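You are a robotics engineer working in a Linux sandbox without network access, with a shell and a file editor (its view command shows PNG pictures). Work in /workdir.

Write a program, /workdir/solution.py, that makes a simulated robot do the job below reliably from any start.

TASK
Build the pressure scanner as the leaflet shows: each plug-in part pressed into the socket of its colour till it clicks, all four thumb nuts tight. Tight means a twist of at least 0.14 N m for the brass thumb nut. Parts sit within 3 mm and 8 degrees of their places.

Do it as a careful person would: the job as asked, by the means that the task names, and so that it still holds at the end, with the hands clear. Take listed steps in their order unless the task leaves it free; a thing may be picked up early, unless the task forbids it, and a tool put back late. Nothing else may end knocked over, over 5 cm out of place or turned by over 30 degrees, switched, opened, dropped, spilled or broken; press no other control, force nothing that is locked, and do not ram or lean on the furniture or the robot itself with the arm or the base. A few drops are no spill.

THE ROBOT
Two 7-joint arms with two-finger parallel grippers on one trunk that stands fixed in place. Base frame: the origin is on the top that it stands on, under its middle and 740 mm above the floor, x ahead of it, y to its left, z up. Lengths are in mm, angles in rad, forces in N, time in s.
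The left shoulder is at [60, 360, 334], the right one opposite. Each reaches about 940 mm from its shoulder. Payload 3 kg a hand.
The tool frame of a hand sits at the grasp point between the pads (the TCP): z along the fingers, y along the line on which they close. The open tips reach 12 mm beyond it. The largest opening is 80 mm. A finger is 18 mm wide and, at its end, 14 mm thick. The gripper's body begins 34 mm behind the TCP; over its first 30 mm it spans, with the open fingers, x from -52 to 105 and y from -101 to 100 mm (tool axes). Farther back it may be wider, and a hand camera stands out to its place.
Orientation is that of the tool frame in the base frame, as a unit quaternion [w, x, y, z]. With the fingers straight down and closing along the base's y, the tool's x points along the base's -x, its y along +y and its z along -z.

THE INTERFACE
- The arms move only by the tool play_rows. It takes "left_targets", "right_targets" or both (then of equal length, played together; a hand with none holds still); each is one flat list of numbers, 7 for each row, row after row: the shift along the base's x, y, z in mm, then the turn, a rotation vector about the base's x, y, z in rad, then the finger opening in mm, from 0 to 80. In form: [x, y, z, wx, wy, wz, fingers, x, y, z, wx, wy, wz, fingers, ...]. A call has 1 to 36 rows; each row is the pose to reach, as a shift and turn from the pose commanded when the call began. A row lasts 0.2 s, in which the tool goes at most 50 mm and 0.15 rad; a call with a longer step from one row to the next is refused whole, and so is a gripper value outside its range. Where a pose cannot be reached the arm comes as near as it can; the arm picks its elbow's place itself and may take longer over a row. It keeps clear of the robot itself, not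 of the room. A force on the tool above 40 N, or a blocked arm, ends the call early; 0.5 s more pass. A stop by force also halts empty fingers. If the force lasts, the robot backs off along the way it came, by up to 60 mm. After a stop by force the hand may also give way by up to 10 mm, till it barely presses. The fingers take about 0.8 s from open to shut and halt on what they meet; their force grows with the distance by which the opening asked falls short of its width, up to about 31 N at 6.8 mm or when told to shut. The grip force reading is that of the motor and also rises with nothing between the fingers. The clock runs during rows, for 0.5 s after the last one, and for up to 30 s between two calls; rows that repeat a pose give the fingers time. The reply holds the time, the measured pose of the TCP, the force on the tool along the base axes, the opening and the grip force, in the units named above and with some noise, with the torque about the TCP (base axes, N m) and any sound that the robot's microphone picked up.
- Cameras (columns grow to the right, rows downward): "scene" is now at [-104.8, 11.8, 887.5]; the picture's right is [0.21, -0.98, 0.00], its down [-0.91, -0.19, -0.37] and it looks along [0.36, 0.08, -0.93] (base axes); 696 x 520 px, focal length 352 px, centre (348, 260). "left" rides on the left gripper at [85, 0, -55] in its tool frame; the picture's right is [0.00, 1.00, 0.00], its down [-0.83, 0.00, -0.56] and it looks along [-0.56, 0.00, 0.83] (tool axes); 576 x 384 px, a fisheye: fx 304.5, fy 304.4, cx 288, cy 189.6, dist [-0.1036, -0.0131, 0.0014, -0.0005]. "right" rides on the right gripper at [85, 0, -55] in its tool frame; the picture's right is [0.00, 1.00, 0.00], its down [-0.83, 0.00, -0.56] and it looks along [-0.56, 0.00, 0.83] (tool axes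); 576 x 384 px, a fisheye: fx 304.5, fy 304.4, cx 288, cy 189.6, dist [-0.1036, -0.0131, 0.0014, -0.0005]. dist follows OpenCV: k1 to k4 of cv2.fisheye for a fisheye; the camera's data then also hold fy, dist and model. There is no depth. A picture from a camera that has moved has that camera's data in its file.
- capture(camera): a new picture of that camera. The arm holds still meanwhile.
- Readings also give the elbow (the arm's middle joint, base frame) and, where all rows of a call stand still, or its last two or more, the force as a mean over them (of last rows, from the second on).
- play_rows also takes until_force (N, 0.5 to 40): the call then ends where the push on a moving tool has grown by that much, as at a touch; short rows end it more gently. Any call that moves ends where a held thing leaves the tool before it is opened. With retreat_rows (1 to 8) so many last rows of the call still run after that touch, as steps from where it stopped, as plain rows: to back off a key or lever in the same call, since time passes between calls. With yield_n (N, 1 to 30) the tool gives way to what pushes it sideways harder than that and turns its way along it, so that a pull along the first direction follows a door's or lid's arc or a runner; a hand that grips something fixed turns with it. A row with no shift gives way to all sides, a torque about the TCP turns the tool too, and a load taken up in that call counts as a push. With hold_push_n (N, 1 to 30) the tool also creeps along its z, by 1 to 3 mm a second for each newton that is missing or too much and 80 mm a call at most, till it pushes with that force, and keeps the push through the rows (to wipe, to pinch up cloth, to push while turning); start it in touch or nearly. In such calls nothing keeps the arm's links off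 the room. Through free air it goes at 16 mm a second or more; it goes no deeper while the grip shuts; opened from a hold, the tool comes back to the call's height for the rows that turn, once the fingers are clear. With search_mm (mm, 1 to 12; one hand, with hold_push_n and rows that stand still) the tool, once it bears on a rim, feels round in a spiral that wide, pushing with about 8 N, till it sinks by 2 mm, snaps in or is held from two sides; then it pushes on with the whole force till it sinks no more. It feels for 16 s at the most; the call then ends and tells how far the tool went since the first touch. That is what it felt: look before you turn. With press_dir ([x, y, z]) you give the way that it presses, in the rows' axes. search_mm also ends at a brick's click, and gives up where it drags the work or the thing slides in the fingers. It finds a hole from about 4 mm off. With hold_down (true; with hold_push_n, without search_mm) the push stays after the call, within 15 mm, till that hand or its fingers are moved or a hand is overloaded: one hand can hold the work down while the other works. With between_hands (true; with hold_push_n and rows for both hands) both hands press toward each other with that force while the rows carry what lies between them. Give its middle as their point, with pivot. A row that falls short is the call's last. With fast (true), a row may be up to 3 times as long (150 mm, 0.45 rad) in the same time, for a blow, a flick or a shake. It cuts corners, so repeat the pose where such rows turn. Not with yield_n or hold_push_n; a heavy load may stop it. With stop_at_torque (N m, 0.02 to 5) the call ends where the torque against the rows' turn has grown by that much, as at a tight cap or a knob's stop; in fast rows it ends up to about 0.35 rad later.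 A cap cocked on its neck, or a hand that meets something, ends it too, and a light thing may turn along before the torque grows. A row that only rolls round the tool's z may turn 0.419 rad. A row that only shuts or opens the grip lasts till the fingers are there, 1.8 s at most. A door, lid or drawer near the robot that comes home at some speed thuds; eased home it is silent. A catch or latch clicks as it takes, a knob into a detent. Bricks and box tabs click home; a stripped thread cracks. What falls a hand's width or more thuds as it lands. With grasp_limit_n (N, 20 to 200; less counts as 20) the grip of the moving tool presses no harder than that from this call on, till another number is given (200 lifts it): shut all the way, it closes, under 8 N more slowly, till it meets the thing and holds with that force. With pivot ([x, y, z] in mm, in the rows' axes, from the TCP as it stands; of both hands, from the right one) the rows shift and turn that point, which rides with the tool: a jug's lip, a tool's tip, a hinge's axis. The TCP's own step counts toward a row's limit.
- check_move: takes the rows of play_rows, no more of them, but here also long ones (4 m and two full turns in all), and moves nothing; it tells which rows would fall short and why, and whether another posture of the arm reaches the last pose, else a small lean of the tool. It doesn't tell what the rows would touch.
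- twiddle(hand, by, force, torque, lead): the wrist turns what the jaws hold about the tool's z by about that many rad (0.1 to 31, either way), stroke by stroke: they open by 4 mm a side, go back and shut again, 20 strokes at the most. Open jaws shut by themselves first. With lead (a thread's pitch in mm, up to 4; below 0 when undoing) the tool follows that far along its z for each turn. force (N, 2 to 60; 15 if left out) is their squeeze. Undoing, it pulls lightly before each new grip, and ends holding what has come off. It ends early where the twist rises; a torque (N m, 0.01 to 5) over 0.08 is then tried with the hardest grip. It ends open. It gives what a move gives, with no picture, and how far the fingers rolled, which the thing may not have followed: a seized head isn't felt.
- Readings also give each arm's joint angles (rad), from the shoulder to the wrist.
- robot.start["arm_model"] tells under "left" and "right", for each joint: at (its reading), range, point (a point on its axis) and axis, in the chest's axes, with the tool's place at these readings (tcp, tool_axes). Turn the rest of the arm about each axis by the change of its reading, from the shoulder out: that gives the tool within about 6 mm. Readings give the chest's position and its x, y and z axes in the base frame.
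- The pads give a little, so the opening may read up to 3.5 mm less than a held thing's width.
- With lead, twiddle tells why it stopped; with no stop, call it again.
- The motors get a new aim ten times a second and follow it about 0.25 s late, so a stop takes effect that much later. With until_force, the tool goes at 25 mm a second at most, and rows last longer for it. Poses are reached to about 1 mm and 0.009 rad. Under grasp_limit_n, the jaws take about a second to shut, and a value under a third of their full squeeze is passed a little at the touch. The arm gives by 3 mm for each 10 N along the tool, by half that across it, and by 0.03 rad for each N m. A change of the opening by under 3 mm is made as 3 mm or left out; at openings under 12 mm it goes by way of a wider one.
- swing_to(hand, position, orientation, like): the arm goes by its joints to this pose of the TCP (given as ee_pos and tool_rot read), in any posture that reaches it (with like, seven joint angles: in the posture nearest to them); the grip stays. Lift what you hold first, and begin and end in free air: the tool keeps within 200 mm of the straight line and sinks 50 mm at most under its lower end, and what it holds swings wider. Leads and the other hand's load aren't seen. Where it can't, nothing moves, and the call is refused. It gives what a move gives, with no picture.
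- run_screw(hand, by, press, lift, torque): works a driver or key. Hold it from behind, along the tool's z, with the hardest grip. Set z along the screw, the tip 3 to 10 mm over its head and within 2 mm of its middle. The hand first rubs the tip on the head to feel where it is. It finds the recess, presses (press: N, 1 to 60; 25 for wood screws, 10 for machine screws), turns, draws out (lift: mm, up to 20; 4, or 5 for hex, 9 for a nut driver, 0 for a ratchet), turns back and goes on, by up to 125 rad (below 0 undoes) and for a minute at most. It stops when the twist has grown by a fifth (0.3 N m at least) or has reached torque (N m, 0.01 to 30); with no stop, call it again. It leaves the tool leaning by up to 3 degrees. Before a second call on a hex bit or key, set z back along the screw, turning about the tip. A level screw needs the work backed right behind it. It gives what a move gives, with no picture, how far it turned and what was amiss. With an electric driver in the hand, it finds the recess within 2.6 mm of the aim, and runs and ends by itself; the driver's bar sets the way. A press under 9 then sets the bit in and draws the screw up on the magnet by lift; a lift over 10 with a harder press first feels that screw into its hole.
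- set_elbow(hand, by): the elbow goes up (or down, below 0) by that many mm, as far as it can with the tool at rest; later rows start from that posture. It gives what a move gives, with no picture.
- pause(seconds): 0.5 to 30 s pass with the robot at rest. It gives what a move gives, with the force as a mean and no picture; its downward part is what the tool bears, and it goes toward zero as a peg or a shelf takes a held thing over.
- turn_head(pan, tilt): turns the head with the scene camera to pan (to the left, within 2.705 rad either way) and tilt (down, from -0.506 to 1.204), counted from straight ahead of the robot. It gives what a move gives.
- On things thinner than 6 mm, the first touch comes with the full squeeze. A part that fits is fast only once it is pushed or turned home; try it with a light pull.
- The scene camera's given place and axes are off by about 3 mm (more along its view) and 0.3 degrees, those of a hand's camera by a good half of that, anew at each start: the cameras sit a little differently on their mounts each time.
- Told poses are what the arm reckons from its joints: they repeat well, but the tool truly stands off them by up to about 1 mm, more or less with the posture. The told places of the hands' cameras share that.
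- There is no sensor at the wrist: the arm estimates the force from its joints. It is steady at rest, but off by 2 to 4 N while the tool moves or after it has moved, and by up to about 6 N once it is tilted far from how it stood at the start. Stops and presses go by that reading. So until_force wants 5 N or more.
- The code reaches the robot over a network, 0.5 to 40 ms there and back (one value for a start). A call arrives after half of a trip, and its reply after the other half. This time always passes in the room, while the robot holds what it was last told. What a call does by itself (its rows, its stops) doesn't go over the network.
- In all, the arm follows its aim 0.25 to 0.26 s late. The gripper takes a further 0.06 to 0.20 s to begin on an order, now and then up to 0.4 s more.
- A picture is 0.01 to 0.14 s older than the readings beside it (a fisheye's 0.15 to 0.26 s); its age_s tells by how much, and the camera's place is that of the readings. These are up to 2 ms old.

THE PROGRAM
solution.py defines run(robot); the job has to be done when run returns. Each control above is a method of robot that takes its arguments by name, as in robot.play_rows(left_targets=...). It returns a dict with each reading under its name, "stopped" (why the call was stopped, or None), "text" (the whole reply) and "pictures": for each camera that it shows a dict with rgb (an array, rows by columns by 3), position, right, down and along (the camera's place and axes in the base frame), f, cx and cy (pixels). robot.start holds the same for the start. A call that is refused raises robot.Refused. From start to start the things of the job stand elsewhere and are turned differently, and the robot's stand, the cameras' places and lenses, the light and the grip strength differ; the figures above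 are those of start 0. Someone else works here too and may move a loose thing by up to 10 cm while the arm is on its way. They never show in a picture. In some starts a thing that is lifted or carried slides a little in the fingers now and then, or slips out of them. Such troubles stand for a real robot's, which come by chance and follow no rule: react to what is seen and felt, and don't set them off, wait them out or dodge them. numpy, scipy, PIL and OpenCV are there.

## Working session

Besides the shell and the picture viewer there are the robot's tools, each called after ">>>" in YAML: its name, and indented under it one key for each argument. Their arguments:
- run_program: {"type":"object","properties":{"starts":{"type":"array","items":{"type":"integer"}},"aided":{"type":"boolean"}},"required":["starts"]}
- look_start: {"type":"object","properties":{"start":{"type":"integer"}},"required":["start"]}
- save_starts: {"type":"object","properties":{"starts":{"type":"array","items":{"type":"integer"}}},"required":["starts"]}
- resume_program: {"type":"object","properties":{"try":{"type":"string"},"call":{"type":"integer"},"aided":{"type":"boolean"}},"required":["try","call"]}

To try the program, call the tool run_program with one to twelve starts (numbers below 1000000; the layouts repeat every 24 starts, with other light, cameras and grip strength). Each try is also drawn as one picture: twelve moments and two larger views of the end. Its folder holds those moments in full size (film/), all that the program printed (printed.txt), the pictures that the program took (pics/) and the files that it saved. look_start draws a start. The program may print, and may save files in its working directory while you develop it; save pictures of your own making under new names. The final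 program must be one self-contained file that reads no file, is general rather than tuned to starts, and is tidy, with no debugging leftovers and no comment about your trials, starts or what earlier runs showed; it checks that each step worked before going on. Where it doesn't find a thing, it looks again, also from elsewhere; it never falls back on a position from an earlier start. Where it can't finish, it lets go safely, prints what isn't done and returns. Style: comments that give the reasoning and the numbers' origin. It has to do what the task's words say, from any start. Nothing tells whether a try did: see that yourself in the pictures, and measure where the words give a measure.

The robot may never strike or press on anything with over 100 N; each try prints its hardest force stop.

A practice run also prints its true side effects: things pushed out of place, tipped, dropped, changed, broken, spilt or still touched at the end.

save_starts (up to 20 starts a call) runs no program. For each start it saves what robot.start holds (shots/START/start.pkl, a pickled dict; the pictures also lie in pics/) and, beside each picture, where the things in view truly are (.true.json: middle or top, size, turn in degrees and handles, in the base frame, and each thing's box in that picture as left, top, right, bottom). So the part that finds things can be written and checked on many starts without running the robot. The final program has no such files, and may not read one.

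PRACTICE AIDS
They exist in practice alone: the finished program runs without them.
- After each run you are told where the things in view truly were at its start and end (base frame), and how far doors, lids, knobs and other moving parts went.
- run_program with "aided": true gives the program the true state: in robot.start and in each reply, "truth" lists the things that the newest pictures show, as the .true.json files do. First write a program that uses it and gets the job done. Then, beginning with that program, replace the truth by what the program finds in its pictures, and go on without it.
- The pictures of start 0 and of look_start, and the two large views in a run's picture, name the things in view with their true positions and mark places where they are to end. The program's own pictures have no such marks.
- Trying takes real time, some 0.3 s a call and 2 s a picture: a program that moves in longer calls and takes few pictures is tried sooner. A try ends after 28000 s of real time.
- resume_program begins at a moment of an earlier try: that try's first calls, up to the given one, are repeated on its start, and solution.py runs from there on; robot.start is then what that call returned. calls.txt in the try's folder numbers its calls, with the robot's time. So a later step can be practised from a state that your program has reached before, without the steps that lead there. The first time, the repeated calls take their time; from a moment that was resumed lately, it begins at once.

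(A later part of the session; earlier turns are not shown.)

```bash
cd /workdir && sed -n 561,1090p solution.py
```

```text
        # Contrast relative to brightness, so that the edges of black parts count too.
        slope = np.linalg.norm(profile[:, 2:] - profile[:, :-2], axis=2)
        slope /= np.sqrt(profile.mean((1, 2)) + 10)[:, None]
        before, here, after = slope[:, :-2], slope[:, 1:-1], slope[:, 2:]
        offset = steps[2:-2] + 0.25 * (before - after) / np.minimum(before - 2 * here + after, -1e-6)
        sure = np.where((here >= before) & (here > after), here ** 2 / (here ** 2 + EDGE_CONTRAST ** 2), 0)
        best = np.argmax(sure * here ** 0.25 * np.exp(-(steps[2:-2] / span) ** 2), axis=1)
        rows = np.arange(len(pixels))
        return np.clip(offset[rows, best], -span - 1, span + 1), sure[rows, best]


# The free rim of a finger's dark pad as the hand camera sees it, in the tool frame, hand open.
PAD_OUTLINE = np.array([[9.56, 43, 8.77], [9.56, 48.7, 8.77], [9.56, 48.7, -5.14],
                        [-9.56, 48.7, -5.14], [-9.56, 43, -5.14]])


def find_mount(views):
    """How a hand camera sits off its nominal place, from where its pictures show the open pads."""
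    brightness = np.mean([view.rgb.mean(2) for view in views], 0)  # the background averages out
    view, points, normals = views[0], [], []
    for side in (-1, 1):
        corners = placed(view.tool, PAD_OUTLINE * [1, side, 1])
        for start, end in zip(corners, corners[1:]):
            points += list(np.linspace(start, end, 14)[2:-2])
            normals += [side * unit(view.project(end) - view.project(start))[::-1] * [1, -1]] * 10
    shift = np.zeros(3)
    for step, width in ((0.8, 2), (0.25, 1), (0.06, 0.7)):
        shifts = shift + step * grid(*[np.arange(-8, 9)] * 3)
        pixels = view.project(np.array(points) - turned(view.pose, shifts)[:, None])
        contrast = np.subtract(*(sample(brightness, pixels + out * np.array(normals)) for out in (width, -width)))
        shift = shifts[np.arcsinh(contrast / 20).sum(1).argmax()]
    return pose_of(shift)


# ------------------------------------------------------------------------------------- matching

EDGE_NOISE = 0.7  # pixels; more than the scatter, since neighbouring samples err alike
VIEW_SLACK = 0.7  # the arm reckons its place differently by about this much in another posture
NARROW, WIDE = (4, 2.5, 1.5, 1.5), (7, 4, 2.5, 1.5, 1.5)  # pixels searched, round by round
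RANDOM = np.random.default_rng(0)


def settle(shape, views, arrange, spreads, spans):
    """Fits the shape's edges to those in the pictures by robust Gauss-Newton steps.

    arrange(values) gives the shape's pose for each view; the values start at zero and are
    expected to stay within their spreads. Each span is one round of matching, that many pixels
    wide. Returns the values and the share of the edges that were found.
    """
    values = np.zeros(len(spreads))
    prior = np.diag(1 / np.square(spreads))
    nudges = np.diag(np.asarray(spreads) * 1e-3)
    for span in spans:
        outlines = [view.outline(shape, pose) for view, pose in zip(views, arrange(values))]
        weights = np.concatenate([outline[3] for outline in outlines])
        if weights.sum() < 8:
            return values, 0.0
        found = [view.find_edges(*outline[1:3], span) for view, outline in zip(views, outlines)]
        offsets, sure = map(np.concatenate, zip(*found))
        jacobian = np.column_stack([
            np.concatenate([((view.project(placed(pose, points)) - pixels) * normals).sum(1)
                            for view, pose, (points, pixels, normals, _)
                            in zip(views, arrange(values + nudge), outlines)]) / nudge.sum()
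            for nudge in nudges])
        step = np.zeros_like(values)
        for _ in range(4):
            trust = weights * sure / (1 + ((offsets - jacobian @ step) / (0.4 * span)) ** 2) ** 2
            weighted = jacobian.T * trust / EDGE_NOISE ** 2
            step = np.linalg.solve(weighted @ jacobian + prior, weighted @ offsets - prior @ values)
        values = values + step
        share = float(np.average(sure * np.exp(-(offsets - jacobian @ step) ** 2), weights=weights))
    return values, share


def agreement(shape, poses, views):
    """For each pose: the area in sight that has the right shade less the rest, and all of it."""
    points = placed(poses, shape.faces[:, :3])
    upward = poses[:, 2, :3] @ shape.faces[:, 3:6].T > 0.55
    shades = np.where(upward, shape.faces[:, 8], shape.faces[:, 9])
    telling = shades != list(SHADES).index("mirror")
    score = total = 0
    for view in views:
        sight = np.einsum("nij,ni->nj", poses[:, :3, :3], view.eye - poses[:, :3, 3]) - shape.middle
        areas = np.array([shape.areas_seen(k) for k in (sight @ DIRECTIONS.T).argmax(1)]) * telling
        seen = areas > 0
        pixels = np.clip(view.project(points[seen]), 0, np.array(view.open.shape[::-1]) - 1)
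        owner = np.nonzero(seen)[0]
        total = total + np.bincount(owner, areas[seen] * sample(view.open, pixels), len(poses))
        pixels[:, 1] += len(view.open) * shades[seen]
        score = score + np.bincount(owner, areas[seen] * sample(view.votes, pixels), len(poses))
    return score, total


def climb(shape, poses, views, spreads, axes=np.eye(3)):
    """Improves each pose's agreement by random steps, which shrink as the worse poses drop out."""
    for count, scale in ((60, 1), (30, 1), (20, 0.7), (12, 0.5), (10, 0.4), (8, 0.3), (6, 0.2)):
        steps = RANDOM.normal(size=(len(poses), np.clip(400 // len(poses), 4, 80), 6)) * spreads * scale
        steps[:, 0] = 0
        tries = nudged(poses[:, None], steps, shape.middle, axes)
        scores = agreement(shape, tries.reshape(-1, 4, 4), views)[0].reshape(len(poses), -1)
        poses = tries[np.arange(len(poses)), scores.argmax(1)][np.argsort(-scores.max(1))[:count]]
    return poses


class Match:
    """A shape fitted to pictures by its edges, and how well edges and colours bear it out.

    The pose is the one seen in the last view; the spreads tell how far from the guess it may be.
    """

    def __init__(self, shape, guess, views, spreads, axes=np.eye(3), spans=NARROW):
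        def arrange(values):
            pose = nudged(guess, values[:6], shape.middle, axes)
            return [shifted(pose, slack) for slack in values[6:].reshape(-1, 3)] + [pose]

        values, self.edges = settle(shape, views, arrange, [*spreads] + [VIEW_SLACK] * 3 * (len(views) - 1), spans)
        poses = arrange(values)
        score, total = sum(np.ravel(agreement(shape, pose[None], [view])) for pose, view in zip(poses, views))
        self.pose, self.views = poses[-1], views
        self.colours = score / max(total, 20)  # a few square millimetres in sight prove nothing
        self.quality = self.edges * max(self.colours, 0)
        # Where the thing is known to be about there, colours count less: glare and shade spoil them.
        self.fit = self.edges * (1 + self.colours) / 2


def best_of(matches):
    return max(matches, key=lambda match: match.quality)


def closest_of(matches):
    return max(matches, key=lambda match: match.fit)


def found_again(shape, guess, view, spreads):
    """The Match of a thing that should stand within a few millimetres of the guess."""
    guesses = [guess, *climb(shape, np.array([guess] * 10), [view], (3, 3, 0, 0, 0, spreads[5] / 3))[:2]]
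    return closest_of(Match(shape, pose, [view], spreads, spans=WIDE) for pose in guesses)


# -------------------------------------------------------------------------------------- finding

# How far a fit may stray from its guess: shifts along, then turns about x, y and z.
FREE = (2, 2, 2, 0.12, 0.12, 0.12)
LEVEL = (2, 2, 2, 0.003, 0.003, 0.12)
ON_TABLE = (2, 2, 0.06, 0.002, 0.002, 0.12)
# Upright, on either side, on its head, and leaning on something.
LIES = rotation(np.array([0 * X, X, Y, 2 * X, X / 2, Y / 2]) * math.pi / 2)
OVERTURNED = pose_of(np.outer([12, 15.6], Z), rotation(math.pi * X))  # a nut, about its middle or its head's


def squared_up(kind, pose):
    """Of the poses in which a round part looks the same, the one with z most upward and y level."""
    if not kind.round:
        return pose
    up = pose[:3, 2] * (-1 if kind is SPACER and pose[2, 2] < 0 else 1)
    across = unit(np.cross(Z, up) if abs(up[2]) < 0.995 else np.cross(up, X))
    axes = np.column_stack([np.cross(across, up), across, up])
    return pose_of(centre_of(kind, pose) - axes @ kind.shape.middle, axes)


def centre_of(kind, pose):
    return placed(pose, kind.shape.middle[None])[..., 0, :]


def levelled(kind, pose):
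    """The pose tipped till the nearest of its axes is plumb."""
    axis = np.abs(pose[2, :3]).argmax()
    up = pose[:3, axis] * np.sign(pose[2, axis])
    turn = unit(np.cross(up, Z)) * math.acos(min(up[2], 1))
    return nudged(pose, np.array([0, 0, 0, *turn]), kind.shape.middle)


def on_table(kind, poses):
    return shifted(poses, -placed(poses, kind.shape.points)[..., 2:].min(-2) * Z)


def rest_fit(kind, guesses, views):
    """Fits a part at rest: leaning on something, level on something, or level on the table."""
    match = best_of(Match(kind.shape, guess, views, FREE) for guess in guesses)
    leaning = squared_up(kind, match.pose)
    level = levelled(kind, leaning)
    lean = np.linalg.norm(turn_between(leaning, level)) * kind.patch
    height = level[2, 3] - on_table(kind, level)[2, 3]
    if height < 3.5:  # the lowest rail is 6 high
        sight = sum(unit(view.eye - level[:3, 3]) for view in views)  # along it the fit is least sure
        plain = Match(kind.shape, shifted(level, -height * sight / sight[2]), views, ON_TABLE)
    else:
        plain = Match(kind.shape, level, views, LEVEL)
    # A free fit always gains a little by following noise, so it has to be clearly better.
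    if lean < 1.3 or height < -1 or match.quality < 1.15 * plain.quality:
        match = plain
    match.pose = squared_up(kind, match.pose)
    return match


def locate(kind, views, spot):
    """The best match for a part of this kind whose patch was seen at the spot."""
    lies = LIES[:1] if kind.large else LIES
    axes = (rotation(np.outer(circle(144 // len(lies)), Z))[:, None] @ lies).reshape(-1, 3, 3)
    raised = pose_of(spot - 5 * Z - axes @ kind.shape.middle, axes)
    guesses = np.concatenate([raised, on_table(kind, raised)])
    if kind.large:
        guesses = climb(kind.shape, guesses, views, (8, 8, 5, 0.1, 0.1, 0.1))
    match = rest_fit(kind, climb(kind.shape, guesses, views, np.multiply(FREE, [1] * 3 + [9 / kind.patch] * 3)), views)
    return best_of([match, rest_fit(NUT, match.pose @ OVERTURNED, views)]) if kind is NUT else match


def paint(picture, view, pose, boxes, value):
    """Paints over boxes, with 2 mm to spare, in a picture that belongs to the view."""
    for box in boxes:
        pixels = view.project(placed(pose, grid(*np.linspace(box[0] - 2, box[1] + 2, 5).T)))
        cv2.fillConvexPoly(picture, cv2.convexHull(pixels.round().astype(np.int32)), value)


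def unexplained(view, shade, things):
    """The view's picture of a shade, without what known things (shape, pose) have of it."""
    picture = view.shades[shade].copy()
    for shape, pose in things:
        having = (shape.faces[:, 8:] == list(SHADES).index(shade)).any(1)
        boxes = shape.solids if shape is LEAFLET else shape.solids[np.unique(shape.faces[having, 6]).astype(int)]
        paint(picture, view, pose, boxes, 0)
    return picture


def plan_view(views, pictures, xs, ys, height):
    """The pictures laid onto a level plane; those that look straight down on a place count most."""
    points, sums = grid(xs, ys, [height]), 0
    for view, picture in zip(views, pictures):
        weight = unit(view.eye - points)[:, 2:] ** 6
        sums = sums + weight * sample(np.dstack([picture * view.open, view.open]), view.project(points))
    return (sums[:, 0] / (sums[:, 1] + 1e-3)).reshape(len(xs), -1)


def spots(kind, views, things, low, high, heights):
    """Places between the corners low and high where the kind's patch stands out, and how clearly."""
    cell = kind.patch / 3
    xs, ys = (np.arange(low[k], high[k], cell) for k in (0, 1))

    def contrast(shade, size):
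        radius = np.hypot(*np.mgrid[-6:7, -6:7]) * kind.patch / size / 3
        inside, around = radius <= 1, (radius > 1.3) & (radius <= 2)
        kernel = inside / inside.sum() - around / around.sum()
        pictures = [unexplained(view, shade, things) for view in views]
        return np.array([cv2.filter2D(plan_view(views, pictures, xs, ys, z), -1, kernel) for z in heights])

    layers = contrast(kind.shade, kind.patch)
    if kind is CONTROLLER:  # rails and holders are as colourless, but lack its bright lid
        layers *= 1 + np.maximum(contrast("light", 8), 0)
    response = layers.max(0)
    i, j = np.nonzero((response > 0.3) & (response == cv2.dilate(response, np.ones((9, 9)))))
    places = np.column_stack([xs[i], ys[j], np.take(heights, layers.argmax(0)[i, j])])
    free = body_distance(places) > 0
    return places[free], response[i, j][free]


# The leaflet leans back at 60 degrees on its stand. Its frame lies in the middle of its lower
# edge with x up the sheet; the block takes in the stand behind it.
LEAFLET = Shape(100).block((153, 0), (306, 424), -170, 0, None)
LEAFLET_LEAN = pose_of(axes=rotation(-math.pi / 3 * Y))


def find_leaflet(views):
    """The leaflet's pose, from where the table shows beside its lower edge and its sides."""
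    foot = pose_of(500 * X)
    # Search all that lies ahead, pin down the lower edge, slide along it, and polish.
    for step, counts in ((16, (12, 18, 4)), (4, (5, 0, 4)), (4, (1, 60, 1)), (1.5, (3, 3, 3))):
        tries = grid(*(np.arange(-n, n + 1) for n in counts)) * step
        feet, scores = foot @ level_pose(tries * [1, 1, 0], tries[:, 2] / 250), 0
        for outward in (-1, 1):
            off = outward * (0.6 * step + 1)
            rim = np.vstack([grid([-off], spread(-190, 190, 40), [0]),
                             grid(spread(20, 140, 40), [-210 - off, 210 + off], [0])])
            for view in views:
                bare = (2 * view.shades["table"] - 1) * view.open
                scores = scores + outward * sample(bare, view.project(placed(feet @ LEAFLET_LEAN, rim))).sum(1)
        foot = feet[scores.argmax()]
    return foot @ LEAFLET_LEAN


# From the table's far right corner: the wall, and to the left another kit with a leaflet of its own.
ROOM = Shape(2000).block((500, 0), (1000, 4000), 0, 2000, None).block((-417, 1585), (275, 1000), 0, 70, None)
ROOM.block((-417, 1850), (275, 1000), 0, 150, None).block((-117, 1795), (235, 1000), 0, 270, None)
TABLE_DEPTH = 820


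def find_corner(views):
    """The far right corner of the table, whose edges run along the base's axes."""
    xs, ys = np.arange(300, 900, 3), np.arange(-1000, 600, 3)
    bare = plan_view(views, [view.shades["table"] for view in views], xs, ys, 0) > 0.5
    return np.array([xs[bare.sum(1) > 30].max(), ys[bare.sum(0) > 30].min(), 0])


# ----------------------------------------------------------------------------------- kinematics

# Link lengths as they follow from robot.start["arm_model"]: upper arm, offset of the elbow,
# forearm, offset of the wrist, and wrist to TCP.
UPPER_ARM, ELBOW_OFFSET, FOREARM, WRIST_OFFSET, HAND_LENGTH = 316, 82.5, 384, 88, 207
RELAXED = np.array([0, -0.2, 0, 2.2, 0, 1.1, -0.785])  # elbow up, tool down, last joint centred


def bead_row(link, start, end, radius, count):
    return [[link, *point, radius] for point in np.linspace(start, end, count)]


# The arm as balls (link, x, y, z, radius), measured in pictures of it. The links are
# 0 shoulder, 1 upper arm, 2 and 3 the two sides of the elbow, 4 forearm, 5 wrist, 6 hand.
BALLS = np.array(
    bead_row(0, (0, -75, 0), (0, -25, -120), 55, 3)
    + bead_row(1, (0, 75, 0), (0, 0, 150), 55, 4)
    + bead_row(2, (-82, 0, -100), (0, 56, 0), 55, 4)
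    + bead_row(3, (0, -56, 0), (-82, 0, 110), 55, 4)
    + bead_row(4, (0, 0, -235), (0, 20, -195), 55, 2)
    + bead_row(4, (0, 65, -140), (0, 90, -60), 36, 3)
    + bead_row(4, (0, 78, 0), (0, 78, 0), 52, 1)
    + bead_row(5, (0, 0, 0), (-50, 0, 0), 50, 2)
    + bead_row(5, (-88, 0, -40), (-88, 0, 70), 46, 4))


def hand_points(gap):
    """Points all over the hand's surface in the tool frame, closest together on the fingers."""
    body = grid([-19, 0, 19], spread(-101, 101, 12), [-35, -55, -78, -100])
    small_box = grid([-52, -40, -28], [-16, 0, 16], [-44, -62, -79])
    lens = [[x, y, z] for x, z in ((76, -62), (87, -54), (98, -47), (110, -66), (90, -81), (55, -78))
            for y in (-13, 0, 13)]
    handle = grid([-20, 20], [-100, -70, 70, 92], [-125, -145])
    tips = grid(spread(-9, 9, 3), gap / 2 + spread(0, 14, 3.5), [TIP, 4, -2, -8])
    roots = np.vstack([grid([-10, 0, 10], gap / 2 + np.array([out - 10, out]), [z])
                       for out, z in ((19, -15), (24, -22), (26, -30))])
    fingers = np.vstack([tips, roots])
    return np.vstack([fingers, fingers * [1, -1, 1], body, small_box, lens, handle])


TIP = 12  # the fingertips reach this far beyond the TCP


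def body_distance(points, foot_scale=1.0):
    """Distance from the parts of the robot that never move: the mast and the arms' feet."""
    radial = np.hypot(points[..., 0], points[..., 1])
    drum = box_distance(np.stack([radial, points[..., 2]], -1), (-50, -50), (50, 80))
    plate = box_distance(points, (-110, -29, 80), (64, 29, 102))
    upright = points + np.multiply.outer(0.13 * np.maximum(points[..., 2] - 100, 0), X)  # it leans back
    nearest = np.minimum(np.minimum(drum, plate), box_distance(upright, (-45, -18, 0), (10, 18, 1000)))
    aside = np.abs(points[..., 1]) - 360
    column = np.stack([np.hypot(points[..., 0] - 60, aside), points[..., 2]], -1)
    foot = np.stack([points[..., 0] - 60, aside, points[..., 2]], -1)
    for part in (box_distance(column, (-58, -50), (58, 260)),
                 box_distance(foot, (-105, -35, -50), (25, 35, 100)) - 40,
                 box_distance(foot, (-125, -62, -50), (42, 62, -12)) - 30):
        nearest = np.minimum(nearest, part * foot_scale)
    return nearest


class Chain:
    """Kinematics of one arm. Joint angles are as the robot reads them."""

    def __init__(self, model, chest):
        self.shoulder = np.add(model["point"][0], chest)
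        self.low, self.high = np.array(model["range"]).T
        sense = np.sign(model["axis"][0][2])  # one arm counts its rolling joints the other way
        self.sense = np.array([sense, 1, sense, 1, sense, 1, sense])

    def links(self, joints):
        """Poses of the seven links, the last being the tool; for one posture or a stack."""
        angles = np.moveaxis(joints * self.sense, -1, 0)
        steps = (self.shoulder, 0 * X, UPPER_ARM * Z, 0 * X, FOREARM * Z - ELBOW_OFFSET * X, 0 * X,
                 HAND_LENGTH * Z - WRIST_OFFSET * X)
        pose, poses = np.eye(4), []
        for index, (step, angle) in enumerate(zip(steps, angles)):
            pose = pose @ pose_of(step, rotation(np.multiply.outer(angle, Y if index % 2 else Z)))
            if index == 2:
                pose = pose @ pose_of(ELBOW_OFFSET * X)
            poses.append(pose)
        return np.stack(poses, -3)

    def postures(self, tools, rolls):
        """Inverse kinematics in closed form, for each tool pose and each angle of the last joint.

        Gives two postures (wrist bent either way) for each angle, NaN where there is none.
        """
        def dot(a, b):
            return (a * b).sum(-1, keepdims=True)

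        tool_x, tool_y, tool_z, tcp = (tools[:, None, :3, k] for k in range(4))
        q7 = np.tile(rolls * self.sense[6], 2)[..., None]
        bend = np.repeat([1, -1], np.shape(rolls)[-1])[:, None]
        x6, y6 = np.sin(q7) * tool_y - np.cos(q7) * tool_x, np.sin(q7) * tool_x + np.cos(q7) * tool_y
        reach = tcp - HAND_LENGTH * tool_z - WRIST_OFFSET * x6 - self.shoulder
        with np.errstate(invalid="ignore"):
            # The distance from shoulder to wrist fixes the elbow's angle.
            a = 2 * (FOREARM * UPPER_ARM - ELBOW_OFFSET ** 2)
            b = 2 * ELBOW_OFFSET * (FOREARM + UPPER_ARM)
            rest = dot(reach, reach) - UPPER_ARM ** 2 - FOREARM ** 2 - 2 * ELBOW_OFFSET ** 2
            q4 = math.atan2(b, a) + np.arccos(rest / math.hypot(a, b))
            # That fixes the forearm's angle to this line, and it is square to joint 6.
            along = UPPER_ARM * np.cos(q4) + ELBOW_OFFSET * np.sin(q4) + FOREARM
            across = ELBOW_OFFSET * (np.cos(q4) - 1) - UPPER_ARM * np.sin(q4)
            u, v = dot(reach, x6), dot(reach, tool_z)
            q6 = np.arctan2(u, v) - bend * np.arccos(along / np.hypot(u, v))
        fore = np.sin(q6) * x6 + np.cos(q6) * tool_z
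        x4 = (reach - along * fore) / across
        y4 = np.cross(fore, x4)
        upper = np.cos(q4) * fore - np.sin(q4) * x4
        # Of the shoulder's two ways to point the upper arm, take the one that twists it less.
        y2 = unit(np.cross(Z, upper))
        y2 = y2 * np.where(dot(y2, y4) < 0, -1, 1)
        q1 = np.arctan2(-y2[..., :1], y2[..., 1:2])
        q2 = np.arctan2(dot(np.cross(Z, upper), y2), upper[..., 2:])
        q3 = np.arctan2(dot(np.cross(y2, y4), upper), dot(y2, y4))
        q5 = np.arctan2(dot(np.cross(y4, y6), fore), dot(y4, y6))
        return np.concatenate(np.broadcast_arrays(q1, q2, q3, q4, q5, q6, q7), -1) * self.sense

    def balls(self, joints):
        """Middles of the arm's BALLS, for one posture or a stack."""
        links = self.links(joints)[..., BALLS[:, 0].astype(int), :, :]
        middles = BALLS[:, None, 1:4] * [1, self.sense[0], 1]  # the arms are mirror images
        return placed(links, middles)[..., 0, :]

    def strain(self, joints):
        """How awkward postures are: infinite near a joint's limit."""
        margin = np.minimum(joints - self.low, self.high - joints)
        strain = np.square(joints - RELAXED) @ [0.1, 0.1, 0.6, 0, 0.5, 0, 0.02]
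        # The elbow is all but straight at 0.5 rad, long before its limit.
        margin[..., 3] = np.minimum(margin[..., 3], joints[..., 3] - 0.55)
        strain = strain + 60 * np.square(np.maximum(0.35 - margin, 0)).sum(-1)
        return np.where(margin.min(-1) > 0.15, strain, np.inf)

    def solve(self, tools, near=None):
        """The best posture for each tool pose, and its strain; with near, close to that posture."""
        rolls = spread(self.low[6], self.high[6], 0.05)
        for _ in range(2):  # twice, as an upright upper arm twists a lot for a little roll
            options = self.postures(tools, rolls)
            strains = self.strain(options)
            ranks = strains + (0 if near is None else 3 * np.square(options - near[..., None, :]).sum(-1))
            best = np.arange(len(tools)), np.where(np.isnan(ranks), np.inf, ranks).argmin(1)
            rolls = options[best][:, 6:] + spread(-0.05, 0.05, 0.002)
        return np.nan_to_num(options[best]), strains[best]


# --------------------------------------------------------------------------------------- motion

OPEN = 80
TOUCH = 6  # just above the 2 to 4 N by which a moving arm misjudges its force
GIVE = (0.15, 0.15, 0.3)  # mm for each newton, with the fingers pointing down
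DOWN = np.diag([-1.0, 1.0, -1.0])


class Setback(Exception):
    """A step did not work out; the caller looks again and retries."""


class Cramped(Setback):
    """An arm has no room to go where it was wanted, and has stayed where it was."""


class Impasse(Exception):
    """The job cannot be finished."""


def hand_axes(yaw, pitch=0.0):
    """Fingers down, turned by yaw, then pitched about their closing line (camera going up)."""
    return rotation(np.multiply.outer(yaw, Z)) @ DOWN @ rotation(np.multiply.outer(pitch, Y))


class Link:
    """The calls to the robot, with its newest readings and the sounds heard so far."""

    def __init__(self, robot):
        self.robot, self.readings, self.sounds = robot, robot.start, []

    def call(self, control, **arguments):
        self.readings = getattr(self.robot, control)(**arguments)
        if self.readings.get("heard"):
            self.sounds.append(str(self.readings["heard"]))
        return self.readings["stopped"]


class Arm:
    """One arm with its hand and camera. Its moves return why they were stopped, or None."""

    def __init__(self, link, side):
        self.link, self.side = link, side
        self.chain = Chain(link.readings["arm_model"][side], link.readings["chest position"])
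        self.aim = self.tool  # the commanded pose, from which rows count
        self.opening = OPEN
        self.mount, self.table = np.eye(4), None  # what the first survey tells of its camera
        self.held = None  # the Grasp in which it holds a part
        self.trail = []  # the postures it has swung from

    def reading(self, name):
        return np.array(self.link.readings[f"{self.side}_{name}"], float)

    @property
    def tool(self):
        axes = Rotation.from_quat(np.roll(self.reading("tool_rot"), -1)).as_matrix()
        return pose_of(self.reading("ee_pos"), axes)

    @property
    def joints(self):
        return self.reading("joint angles")

    @property
    def gap(self):
        return float(self.reading("finger_gap"))

    @property
    def lost_load(self):
        return bool(self.held) and self.gap < 3

    @property
    def load(self):
        """Points of the held part in the tool frame."""
        return placed(self.held.hold, self.held.kind.shape.points[::9]) if self.held else np.zeros((0, 3))

    def _play(self, shift, turn, count, **options):
        rows = np.linspace(0, 1, count + 1)[1:, None] * np.concatenate([shift, turn])
        targets = np.column_stack([rows, np.full(count, self.opening)]).ravel().tolist()
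        stopped = self.link.call("play_rows", **{f"{self.side}_targets": targets}, **options)
        self.aim = nudged(self.aim, rows[-1])
        if stopped or distance(self.aim, self.tool) > 2:  # twice what the arm may miss a pose by
            self.aim = self.tool
        return stopped

    def move(self, goal, step=30, **options):
        """Goes straight to the pose, step mm a row."""
        shift, turn = goal[:3, 3] - self.aim[:3, 3], turn_between(self.aim, goal)
        count = math.ceil(max(np.linalg.norm(shift) / step, np.linalg.norm(turn) / 0.12, 1))
        return self._play(shift, turn, min(count, 36), **options)

    def feel(self, goal, step=1.5, force=TOUCH):
        """Goes slowly toward the pose till it touches something; returns by how much it is short."""
```

```bash
cd /workdir && sed -n 1091,1580p solution.py
```

```text
        way = unit(goal[:3, 3] - self.aim[:3, 3])
        self.move(goal, step, until_force=force)
        return float((goal[:3, 3] - self.tool[:3, 3]) @ way)

    def search(self, force):
        """Feels round for a hole while pressing down, then takes off what is left of the push."""
        self.stay(5, hold_push_n=force, press_dir=[0, 0, -1], search_mm=4)
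        if np.linalg.norm(self.reading("force")) > TOUCH:
            self._play(self.reading("force") * GIVE, np.zeros(3), 3)
            self.aim = self.tool

    def stay(self, rows=1, **options):
        return self._play(np.zeros(3), np.zeros(3), rows, **options)

    def roll(self, angle, step=0.4, **options):
        """Turns about the fingers' direction, clockwise as seen from the wrist."""
        return self._play(np.zeros(3), angle * self.aim[:3, 2], max(math.ceil(abs(angle) / step), 1), **options)

    def grip(self, opening, **options):
        self.opening = opening
        return self.stay(**options)

    def swing(self, joints):
        """Goes straight in the joints; in halves or by rows where the robot would not do so in one."""
        way = np.linspace(self.joints, joints, 9)
        tools = self.chain.links(way)[:, -1]
        goal, places = tools[-1], tools[:, :3, 3]
        # Rather than stray 200 mm from the straight line, the robot takes a way of its own.
        if np.linalg.norm(places - np.linspace(places[0], places[-1], 9), axis=1).max() > 150:
            return self.swing(way[4]) or self.swing(joints)
        orientation = np.roll(Rotation.from_matrix(goal[:3, :3]).as_quat(), 1)
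        try:
            stopped = self.link.call("swing_to", hand=self.side, position=places[-1].tolist(),
                                     orientation=orientation.tolist(), like=joints.tolist())
        except self.link.robot.Refused:
            if distance(goal, self.aim) > 80 or np.linalg.norm(turn_between(goal, self.aim)) > 1:
                return self.swing(way[4]) or self.swing(joints)
            return self.move(goal, step=15) or (distance(goal, self.tool) > 5 and "it fell short") or None
        self.aim = self.tool if stopped else goal
        return stopped

    def look(self):
        time.sleep(0.5)  # the arm settles, and a fisheye's picture is up to 0.26 s old
        picture = self.link.robot.capture(camera=self.side)["pictures"][self.side]
        return View(picture, self.reading("ee_pos"), self.gap, self.mount, self.table)


# ---------------------------------------------------------------------------------------- space

CLUTTER = 28  # no small part, rail or holder on the table is taller
CARRY = 110  # a load passes just over the work: should it slip from higher up, it bounces far
# The robot keeps this far from its arms, and 18 to 34 mm from their feet, so that room round the
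# feet counts for less.
BERTH, FOOT_SCALE = 15, 0.3
PARKED = np.array([-0.8, -0.6, 0, 2.3, 0, 1.44, -0.4])  # high up and turned outward


def ball_distance(points, middles, radii):
    squares = np.square(points).sum(-1)[..., None] + np.square(middles).sum(-1)[..., None, :]
    squares -= 2 * points @ np.swapaxes(middles, -1, -2)
    return (np.sqrt(np.abs(squares)) - radii).min(-1)


def thing_distance(points, shape, pose):
    local = (points - pose[:3, 3]) @ pose[:3, :3]
    room = box_distance(local, *shape.bounds)
    close = room < 90  # farther off, the bounds tell enough
    room[close] = np.min([box_distance(local[close], *box) for box in shape.solids], 0)
    return room


def tightness(room, least, ample):
    """A cost for having only so much room: nothing when ample, 4 at the least, infinite below."""
    return np.where(room < least, np.inf, 4 * np.square(np.maximum(ample - room, 0) / (ample - least)))


class Space:
    """Knows what stands in the way, and takes the arms around it while the other one is parked."""

    def __init__(self, arms):
        self.arms = arms
        self.things = {}  # name: (shape, pose) of the large things
        self.floor = CLUTTER  # travelling hands stay above this
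        self.mishaps = []  # (arm, tool pose) that were tried in vain
        self.dead_ends = 0  # how many searches for a way have failed in a row

    def other(self, arm):
        return self.arms[arm is self.arms[0]]

    def things_but(self, name):
        return [thing for key, thing in self.things.items() if key != name]

    def distance(self, points, but=None):
        """How far points are from the large things."""
        nearest = np.full(points.shape[:-1], np.inf)
        for thing in self.things_but(but):
            nearest = np.minimum(nearest, thing_distance(points, *thing))
        return nearest

    def arm_clearance(self, arm, joints, others=PARKED):
        """For each posture, the least room round the arm's links and between hand and robot."""
        balls, radii, inner_links = arm.chain.balls(joints), BALLS[:, 4], BALLS[:, 0] < 2
        hand = placed(arm.chain.links(joints)[:, -1], hand_points(OPEN / 2)[::-3])
        chain = self.other(arm).chain
        # A ball of 125 mm, 70 mm behind the TCP, holds the other hand with its camera.
        other = np.vstack([chain.balls(others), placed(chain.links(others)[-1], -70 * Z[None])]), np.append(radii, 125)
        outer = balls[:, ~inner_links]
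        rooms = [np.minimum(self.distance(outer), outer[..., 2] - CLUTTER) - radii[~inner_links],
                 body_distance(outer, 0.85) - radii[~inner_links],
                 body_distance(hand, FOOT_SCALE),
                 ball_distance(balls, *other) - radii - BERTH,
                 ball_distance(hand, *other) - BERTH,
                 ball_distance(hand, balls[:, inner_links], radii[inner_links]) - BERTH]
        return np.hstack(rooms).min(1)

    def clearance(self, arm, joints, others=PARKED):
        """For each posture in free air, the least room round arm, hand and load."""
        hand = placed(arm.chain.links(joints)[:, -1], np.vstack([hand_points(arm.gap), arm.load]))
        room = np.minimum(self.distance(hand), hand[..., 2] - self.floor).min(1)
        return np.minimum(room, self.arm_clearance(arm, joints, others))

    def reach(self, arm, tools):
        """A posture for each tool pose, and a cost for how awkward it is to get there."""
        joints, strain = arm.chain.solve(tools)
        cost = strain + tightness(self.arm_clearance(arm, joints), 4, 30)
        # Where the easiest posture is cramped, the elbow may swing aside.
        cramped = np.flatnonzero(cost > strain + 0.5)
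        others = arm.chain.postures(tools[cramped], joints[cramped, 6:] + [-0.8, -0.5, -0.25, 0.25, 0.5, 0.8])
        costs = arm.chain.strain(others)
        usable = costs < cost[cramped, None]
        costs[usable] += tightness(self.arm_clearance(arm, others[usable]), 4, 30)
        for index, postures, options in zip(cramped, others, costs):
            if options.min() < cost[index]:
                joints[index], cost[index] = postures[options.argmin()], options.min()
        # Round the mast there are pockets, from which the straight way home is barred at once.
        usable = np.isfinite(cost)
        cost[usable] += 6 * (self.arm_clearance(arm, 0.9 * joints[usable] + 0.1 * PARKED) < 0)
        return joints, cost + 0.2 * np.abs(joints - arm.joints).max(1) + self.misgiving(arm, tools)

    def descent(self, arm, high, low):
        """Like reach for the high tool poses, but the hand also has to go straight down to the low ones."""
        joints, cost = self.reach(arm, high)
        usable = np.isfinite(cost)
        high, low, lower = high[usable], low[usable], joints[usable]
        for share in (0.5, 1):
            lower, strain = arm.chain.solve(high + share * (low - high), lower)
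            strain[np.abs(lower - joints[usable]).max(1) > 0.9] = np.inf  # the arm would have to flip over
            cost[usable] = np.maximum(cost[usable], strain + tightness(self.arm_clearance(arm, lower), 4, 30))
        cost[usable] += self.misgiving(arm, low)
        return joints, cost

    def misgiving(self, arm, tools):
        """A high cost for tool poses like one that has failed, a low one for any other at that place."""
        cost = 0
        for tried in (tool for who, tool in self.mishaps if who is arm):
            unlike = np.square((tools - tried)[:, :3] / [0.4, 0.4, 0.4, 40]).sum(1)
            cost += 5 * np.exp(-unlike.sum(1)) + 1.5 * np.exp(-unlike[:, 3])
        return cost

    def route(self, arm, goal):
        """Postures to swing through, by some plain stops up in the air or, failing that, by chance ones."""
        ends = [arm.joints, goal]
        stops = [[heading, -0.1, 0, 2, 0, 1.24, goal[6]] for heading in (0, 0.8)]  # drawn in, and high up
        stops += arm.trail[-6:]  # the way in is also a way out
        for end in ends:
            tools = shifted(arm.chain.links(end)[-1], grid([0, 120, -100], [0], [45, 170]))
            eased = end + 0.35 * np.vstack([np.eye(7)[:3], -np.eye(7)[:4]])  # one large joint moved
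            stops += [*arm.chain.solve(tools, end)[0], *eased, [end[0] + end[2], -0.1, 0, 2, 0, 1.24, end[6]]]
        for between in np.linspace(*ends, 5)[1:-1] if arm.held else []:
            tool = arm.chain.links(between)[-1]
            stops += list(arm.chain.solve(shifted(tool, grid([0, -90], [0], [CARRY - tool[2, 3]])), between)[0])
        way = self.shortest_way(arm, ends, np.array(stops))
        if way is None:
            stops += arm.trail[-24:-6]
            for end, scatter in zip(ends * 2, (0.2, 0.2, 0.35, 0.35)):
                chance = RANDOM.normal(end, scatter, (200, 7))
                room = self.clearance(arm, chance, self.other(arm).joints) - arm.chain.strain(chance)
                stops += list(chance[np.argsort(-room)[:30:3]])
            way = self.shortest_way(arm, ends, np.array(stops))
        self.dead_ends = 0 if way is not None else self.dead_ends + 1
        if way is None:
            raise (Cramped if self.dead_ends < 10 else Impasse)("there is no free way for the arm")
        return way

    def shortest_way(self, arm, ends, stops):
        """The shortest roomy way from one posture to another by any of the stops, or None."""
        stops, others = np.vstack([ends, stops[np.isfinite(arm.chain.strain(stops))]]), self.other(arm).joints
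        rooms = self.clearance(arm, stops, others)
        stops = stops[(rooms > 8) | (np.arange(len(stops)) < 2)]

        def hazard(a, b):
            leg = np.linspace(stops[a], stops[b], math.ceil(np.abs(stops[b] - stops[a]).max() / 0.04) + 2)
            # Where a leg starts or ends in a narrow place, it only must not get narrower.
            ample = min([25] + [rooms[end] for end in (a, b) if end < 2])
            cost = float(tightness(self.clearance(arm, leg, others).min(), min(8, ample - 3), ample))
            if arm.held:
                cost += np.maximum(arm.chain.links(leg)[:, -1, 2, 3] - CARRY, 0).sum() / 1000
            return cost

        # A* search, which judges a leg's hazard only when its turn comes.
        queue, reached = [(0, 0, True, [0])], set()
        while queue:
            outlook, cost, judged, way = heapq.heappop(queue)
            if way[-1] in reached or cost == np.inf:
                continue
            if not judged:
                extra = hazard(*way[-2:])
                heapq.heappush(queue, (outlook + extra, cost + extra, True, way))
            elif way[-1] == 1:
                return stops[way[1:]]
            else:
                reached.add(way[-1])
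                for index, stop in enumerate(stops):
                    onward = cost + np.abs(stop - stops[way[-1]]).max() + 0.3 * (index != 1)
                    heapq.heappush(queue, (onward + np.abs(stop - stops[1]).max(), onward, False, [*way, index]))
        return None

    def travel(self, arm, goal):
        if goal is not PARKED:
            self.park(self.other(arm))
        try:
            for joints in self.route(arm, goal):
                arm.trail += [arm.joints]
                if arm.swing(joints):
                    raise Setback("the load fell on the way" if arm.lost_load else "the arm was stopped on its way")
        except Setback:
            if not arm.lost_load:
                self.mishaps.append((arm, arm.chain.links(goal)[-1]))
            raise

    def is_parked(self, arm):
        return np.abs(arm.joints - PARKED).max() < 0.3

    def park(self, arm):
        if not self.is_parked(arm):
            self.travel(arm, PARKED)

    def go_to_best(self, arms, tools, costs=0.0):
        """Takes one of the arms to the best of the tool poses in free air; returns which to which."""
        for _ in range(3):  # a pose to which there is no way counts as a mishap, so the next is another
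            options = []
            for arm in arms:
                joints, effort = self.reach(arm, tools)
                total = costs + effort + self.is_parked(arm) + tightness(self.clearance(arm, joints), 6, 25)
                options.append((total.min(), arm, total.argmin(), joints[total.argmin()]))
            cost, arm, index, joints = min(options, key=lambda option: option[0])
            if not np.isfinite(cost):
                break
            with contextlib.suppress(Cramped):
                self.travel(arm, joints)
                return arm, index
        raise Cramped("there is no room for the hand")


# ------------------------------------------------------------------------------- looking around

# From 410 mm up, above the leaflet, these views overlap on all of the table that the arms reach.
SURVEY = {"right": [(170, -520), (430, -420), (430, -120), (170, -170)],
          "left": [(400, 400), (430, 130), (170, 170)]}
PLUMB = 0.6  # the hand's pitch at which its camera looks straight down
STRAY = 130  # a part may have been moved by 10 cm, or have tumbled about as far


class Lookout:
    """Finds things with the hand cameras."""

    def __init__(self, space):
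        self.space = space
        self.overview = []  # the views of the last survey
        self.work = BASE  # the base with all that is built on it
        self.loose_boards = [SENSOR_BOARD, LOGGER_BOARD]
        self.hint = None  # where the wanted part was last seen or let go
        self.emptied = []  # where parts were taken from since the survey
        self.duds = []  # (name, place) where such a part was sought in vain

    def look_at(self, target, reach, pitches, arms=None, yaws=circle(16), away_from=None):
        """A view of the target from that far off, best with the first of the hand's pitches."""
        yaw, pitch, stretch = grid(yaws, pitches, [1, 1.4]).T
        axes = hand_axes(yaw, pitch)
        eyes = target - reach * stretch[:, None] * (axes @ CAMERA[:3, 2])
        costs = 2 * np.abs(pitch - pitches[0]) + 6 * (stretch - 1)
        if away_from is not None:
            costs += 30 * np.maximum(unit(eyes - target) @ unit(away_from - target) - 0.83, 0)
        sight = np.linspace(target, eyes, 12)[4:]
        costs[np.minimum(self.space.distance(sight), body_distance(sight)).min(0) < 10] = np.inf
        tools = pose_of(eyes - axes @ CAMERA[:3, 3], axes)
        return self.space.go_to_best(arms or self.space.arms, tools, costs)[0].look()

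    def first_survey(self):
        """The same as survey, while the leaflet's place and the cameras' quirks are unknown."""
        self.space.floor = 275  # the leaflet is 265 high
        for arm in self.space.arms:
            arm.move(shifted(arm.aim, max(340 - arm.aim[2, 3], 0) * Z))
            arm.move(shifted(arm.aim, min(540 - arm.aim[0, 3], 0) * X))  # away from the wall
        self.survey(np.zeros(3), [-0.3, 0, 0.3])
        self.space.floor = CLUTTER

    def survey(self, offset, yaws):
        """Looks over the whole table and places the large things."""
        overview = []
        for arm in self.space.arms:
            views = [self.look_at([x, y, 0] + offset, 410, [PLUMB], [arm], yaws) for x, y in SURVEY[arm.side]]
            if arm.table is None:
                arm.mount, arm.table = find_mount(views), table_tone(views)
                for view in views:
                    view.pose, view.table = view.pose @ arm.mount, arm.table
            overview += views
        self.overview, self.emptied = overview, []
        self.space.things["leaflet"] = LEAFLET, find_leaflet(overview)
        self.space.things["room"] = ROOM, pose_of(find_corner(overview))
        for kind in [self.work, *self.loose_boards]:
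            self.place_large(kind, overview, (0, -500), (650, 500))
        if BASE.name not in self.space.things:
            raise Setback("the base is not to be seen")

    @property
    def base_pose(self):
        return self.space.things[BASE.name][1]

    @property
    def table_corners(self):
        """The near right and far left corners of where a part can lie within reach."""
        far, right = self.space.things["room"][1][:2, 3]
        return (far - TABLE_DEPTH, right + 2), (far - 4, 1000)

    def track(self, shape, view):
        """Notes the base's pose if the view shows this shape of it about where it was; tells if so."""
        match = found_again(shape, self.base_pose, view, LEVEL)
        if match.edges < 0.3 or match.fit < 0.18:  # chance gives a quarter of the edges at most
            return False
        self.space.things[BASE.name] = self.work.shape, level_pose(match.pose[:3, 3] * [1, 1, 0], yaw_of(match.pose))
        return True

    def place_large(self, kind, views, low, high):
        """Seeks the base or a board between two corners and notes its pose; tells if it did."""
        places, clearness = spots(kind, views, self.space.things_but(kind.name), low, high, [12, 40])
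        for place in places[np.argsort(-clearness)[:3]]:
            match = locate(kind, sorted(views, key=lambda view: np.linalg.norm(view.eye - place))[:3], place)
            if match.quality > kind.least:
                self.space.things[kind.name] = kind.shape, match.pose
                return True
        return False

    def candidates(self, kind, views, low, high, heights, near=None):
        """Spots of the kind, the likeliest first."""
        places, clearness = spots(kind, views, self.space.things_but(kind.name), low, high, heights)
        ours = np.all([thing_distance(places, *self.space.things[name]) > 0 for name in ("leaflet", "room")], 0)
        ours &= box_distance(places[:, :2], *self.table_corners) <= 0
        places, clearness = places[ours], clearness[ours]
        for name, dud in self.duds:
            clearness -= 0.25 * (name == kind.name) * (np.linalg.norm((places - dud)[:, :2], axis=1) < 12)
        if near is not None:
            clearness -= np.minimum(np.linalg.norm((places - near)[:, :2], axis=1) / 100, 0.3)
        return list(places[np.argsort(-clearness)])

    def inspect(self, kind, spot, hinted):
        """Looks closely, from two sides, for a part at or near a spot; returns its Match or None."""
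        reach = 230 if kind.large else 185
        # A part on the work does not stand out against its like there, so it is sought right at the spot.
        on_work = [spot] * bool(hinted and self.space.distance(spot[None], kind.name)[0] < 15)
        for _ in range(2):
            aim, above = spot, self.look_at(spot, reach, [PLUMB, 0.3, 0.9, 0])
            around = on_work + self.candidates(kind, [above], spot - STRAY, spot + STRAY, [spot[2]], spot)
            if not around:
                self.duds.append((kind.name, aim))
                return None
            spot = around[0]
            if np.linalg.norm(spot - aim) < 40:
                break
            self.duds.append((kind.name, aim))
        views = [above, self.look_at(spot, reach - 20, [0, 0.3, PLUMB, 0.9], away_from=above.eye)]
        span = 4 * kind.patch
        for place in on_work + self.candidates(kind, views, spot - span, spot + span, spread(6, 72, 6), spot)[:2]:
            match = locate(kind, views, place)
            core = placed(match.pose, np.add([kind.pinch], (4.5, 0, -3)))  # inside it, clear of any bore
            if match.quality > kind.least and self.space.distance(core, kind.name)[0] > 0.5:
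                return match
        self.duds.append((kind.name, spot))
        return None

    def leads(self, kind, hint):
        """Where to look for a part: where it was last, then where one survey after another shows its like."""
        if hint is not None:
            yield from (hint, hint)  # it may be moved even while it is looked at
        for effort in range(hint is not None, 4):
            if effort:
                self.survey(40 * rotation(2.1 * effort * Z)[1], circle(16))
            places = self.candidates(kind, self.overview, *self.table_corners, [12, 20, 45][:2 + effort % 2])
            yield from [place for place in places
                        if all(np.linalg.norm((place - gone)[:2]) > 12 for gone in self.emptied)][:3 + 2 * effort]

    def find(self, kind):
        """The Match of a loose part of this kind."""
        hint, self.hint = self.hint, None
        for place in self.leads(kind, hint):
            try:
                match = self.inspect(kind, place, place is hint)
            except Cramped:
                self.duds.append((kind.name, place))
                continue
            if match:
                self.hint = centre_of(kind, match.pose)
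                return match
        raise Impasse(f"no {kind.name} is to be found")


# ------------------------------------------------------------------------------------- grasping

PINCH = 6  # the pads bear best this far beyond the TCP
RISE = 50  # the hand hovers this far above a grasp, which lifts a part over the CLUTTER
# Near the table the hand pitches only so far, before its camera or its other side touches.
LOWEST_PITCH, HIGHEST_PITCH = -0.56, 0.86
PITCHES = (0, 0.22, -0.22, 0.45, -0.4, 0.65, LOWEST_PITCH, HIGHEST_PITCH)
ROCKING = 0.2  # a part let go this far from upright rocks onto its foot; it topples from 0.38 on
RELEASE = 13  # the fingers open by this much to let a part settle on the table
DETOUR = 6  # the cost of having to lay a part down and grip it again


class Grasp(typing.NamedTuple):
    kind: Kind
    hold: np.ndarray  # the part's pose in the tool frame
    width: float
    opening: float
    pitch: float  # the hand's pitch for laying the part down, as nearly upright as may be
    square: bool  # whether the part can be fitted as it is held
    cost: float


def grasps(kind, pose):
    """The ways to grip a part at this pose, the plainest first, without regard to what is near."""
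    upright = pose[2, 2] > 0.9
    headings = circle(kind.turns if kind.round and upright else 4).reshape(2, -1).T.ravel()  # in opposite pairs
    sides = [(hand_axes(heading), kind.widths[int(abs(math.cos(heading)) > 0.5)], kind.pinch) for heading in headings]
    if not upright:  # it may also be taken by its ends, though only to move it
        sides += [(rotation(turn * math.pi / 2 * X), kind.shape.bounds[1, 2], kind.shape.middle) for turn in (-1, 1)]
    spare = 5 if kind.large else 8  # a finger just fits between a board's chip and its sockets
    found = []
    for axes, width, pinch in sides:
        heights = (pose[:3, :3] @ axes)[2]
        if not width or abs(heights[1]) > 0.75:
            continue
        by_ends = abs(axes[2, 1]) > 0.5
        for lean in PITCHES:
            pitch = lean if upright else math.remainder(lean + math.atan2(-heights[0], -heights[2]), 2 * math.pi)
            # Laid down, it is so many quarter turns from upright; the fewer the better.
            quarters = [round(pitch / (math.pi / 2))]
            if not by_ends:
                quarters += [k for k in (-1, 0, 1)
                             if LOWEST_PITCH - ROCKING < pitch - k * math.pi / 2 < HIGHEST_PITCH + ROCKING]
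            left = min(quarters, key=abs)
            laying = np.clip(pitch - left * math.pi / 2, LOWEST_PITCH, HIGHEST_PITCH)
            square = upright and lean == 0
            cost = 2 * abs(lean) + DETOUR * (0 if square else 2.2 if by_ends else 1 + abs(left))
            tool = pose_of(pinch, axes @ rotation(pitch * Y)) @ pose_of(-PINCH * Z)
            if kind.large:
                tool = kept_above(BOARD_THICKNESS, tool, width + spare)
            tool = kept_above(0, pose @ tool, width + spare)
            found.append(Grasp(kind, inverse(tool) @ pose, width, width + spare, laying, square, cost))
    return sorted(found, key=lambda grasp: grasp.cost)


def kept_above(level, tools, opening):
    """Tool poses, raised where need be to keep the whole hand just above a level."""
    lowest = placed(tools, hand_points(opening))[..., 2:].min(-2)
    return shifted(tools, np.maximum(level + 1.5 - lowest, 0) * Z)


def variants(grasp, pose):
    """A grasp and its kin that may get by what is near: skewed, higher, to one side or less wide open."""
    kind, tool = grasp.kind, pose @ inverse(grasp.hold)
    corners = grid(*min(kind.shape.solids, key=lambda box: box_distance(kind.pinch - 2 * Z, *box)).T)
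    tips = placed(tool, grid([-9, 9], [-grasp.width / 2, grasp.width / 2], [TIP]))
    overlap = placed(pose, corners)[:, 2].max() - tips[:, 2].min()
    changes = grid([0], [0], [0, -4, 4], [0])
    if not kind.large:
        skews = [] if kind.round and pose[2, 2] > 0.9 else [-0.5, -0.25, 0.25, 0.5, 0.75]
        changes = np.vstack([grid([0], [0, 3, 6, 10], [0, -4, 4], [0, 3]), grid(skews, [0, 6], [0], [0])])
    for skew, rise, slide, less in changes[overlap - changes[:, 1] >= 4.4]:  # the pads need that much of it
        shift = rise * Z + slide * unit(np.cross(tool[:3, 1], Z))
        hold = inverse(nudged(tool, np.append(shift, skew * Z), PINCH * Z)) @ pose
        cost = grasp.cost + 0.3 * rise + 0.3 * abs(slide) + 0.2 * less
        if skew:
            yield grasp._replace(hold=hold, opening=2 * np.abs(placed(hold, corners)[:, 1]).max() + 8, square=False,
                                 cost=cost + 2 + 2 * abs(skew) + DETOUR * grasp.square)
        else:
            yield grasp._replace(hold=hold, opening=grasp.opening - less, cost=cost)


class Clutter:
    """Tells from pictures where a hand would meet the small things on the table.
```

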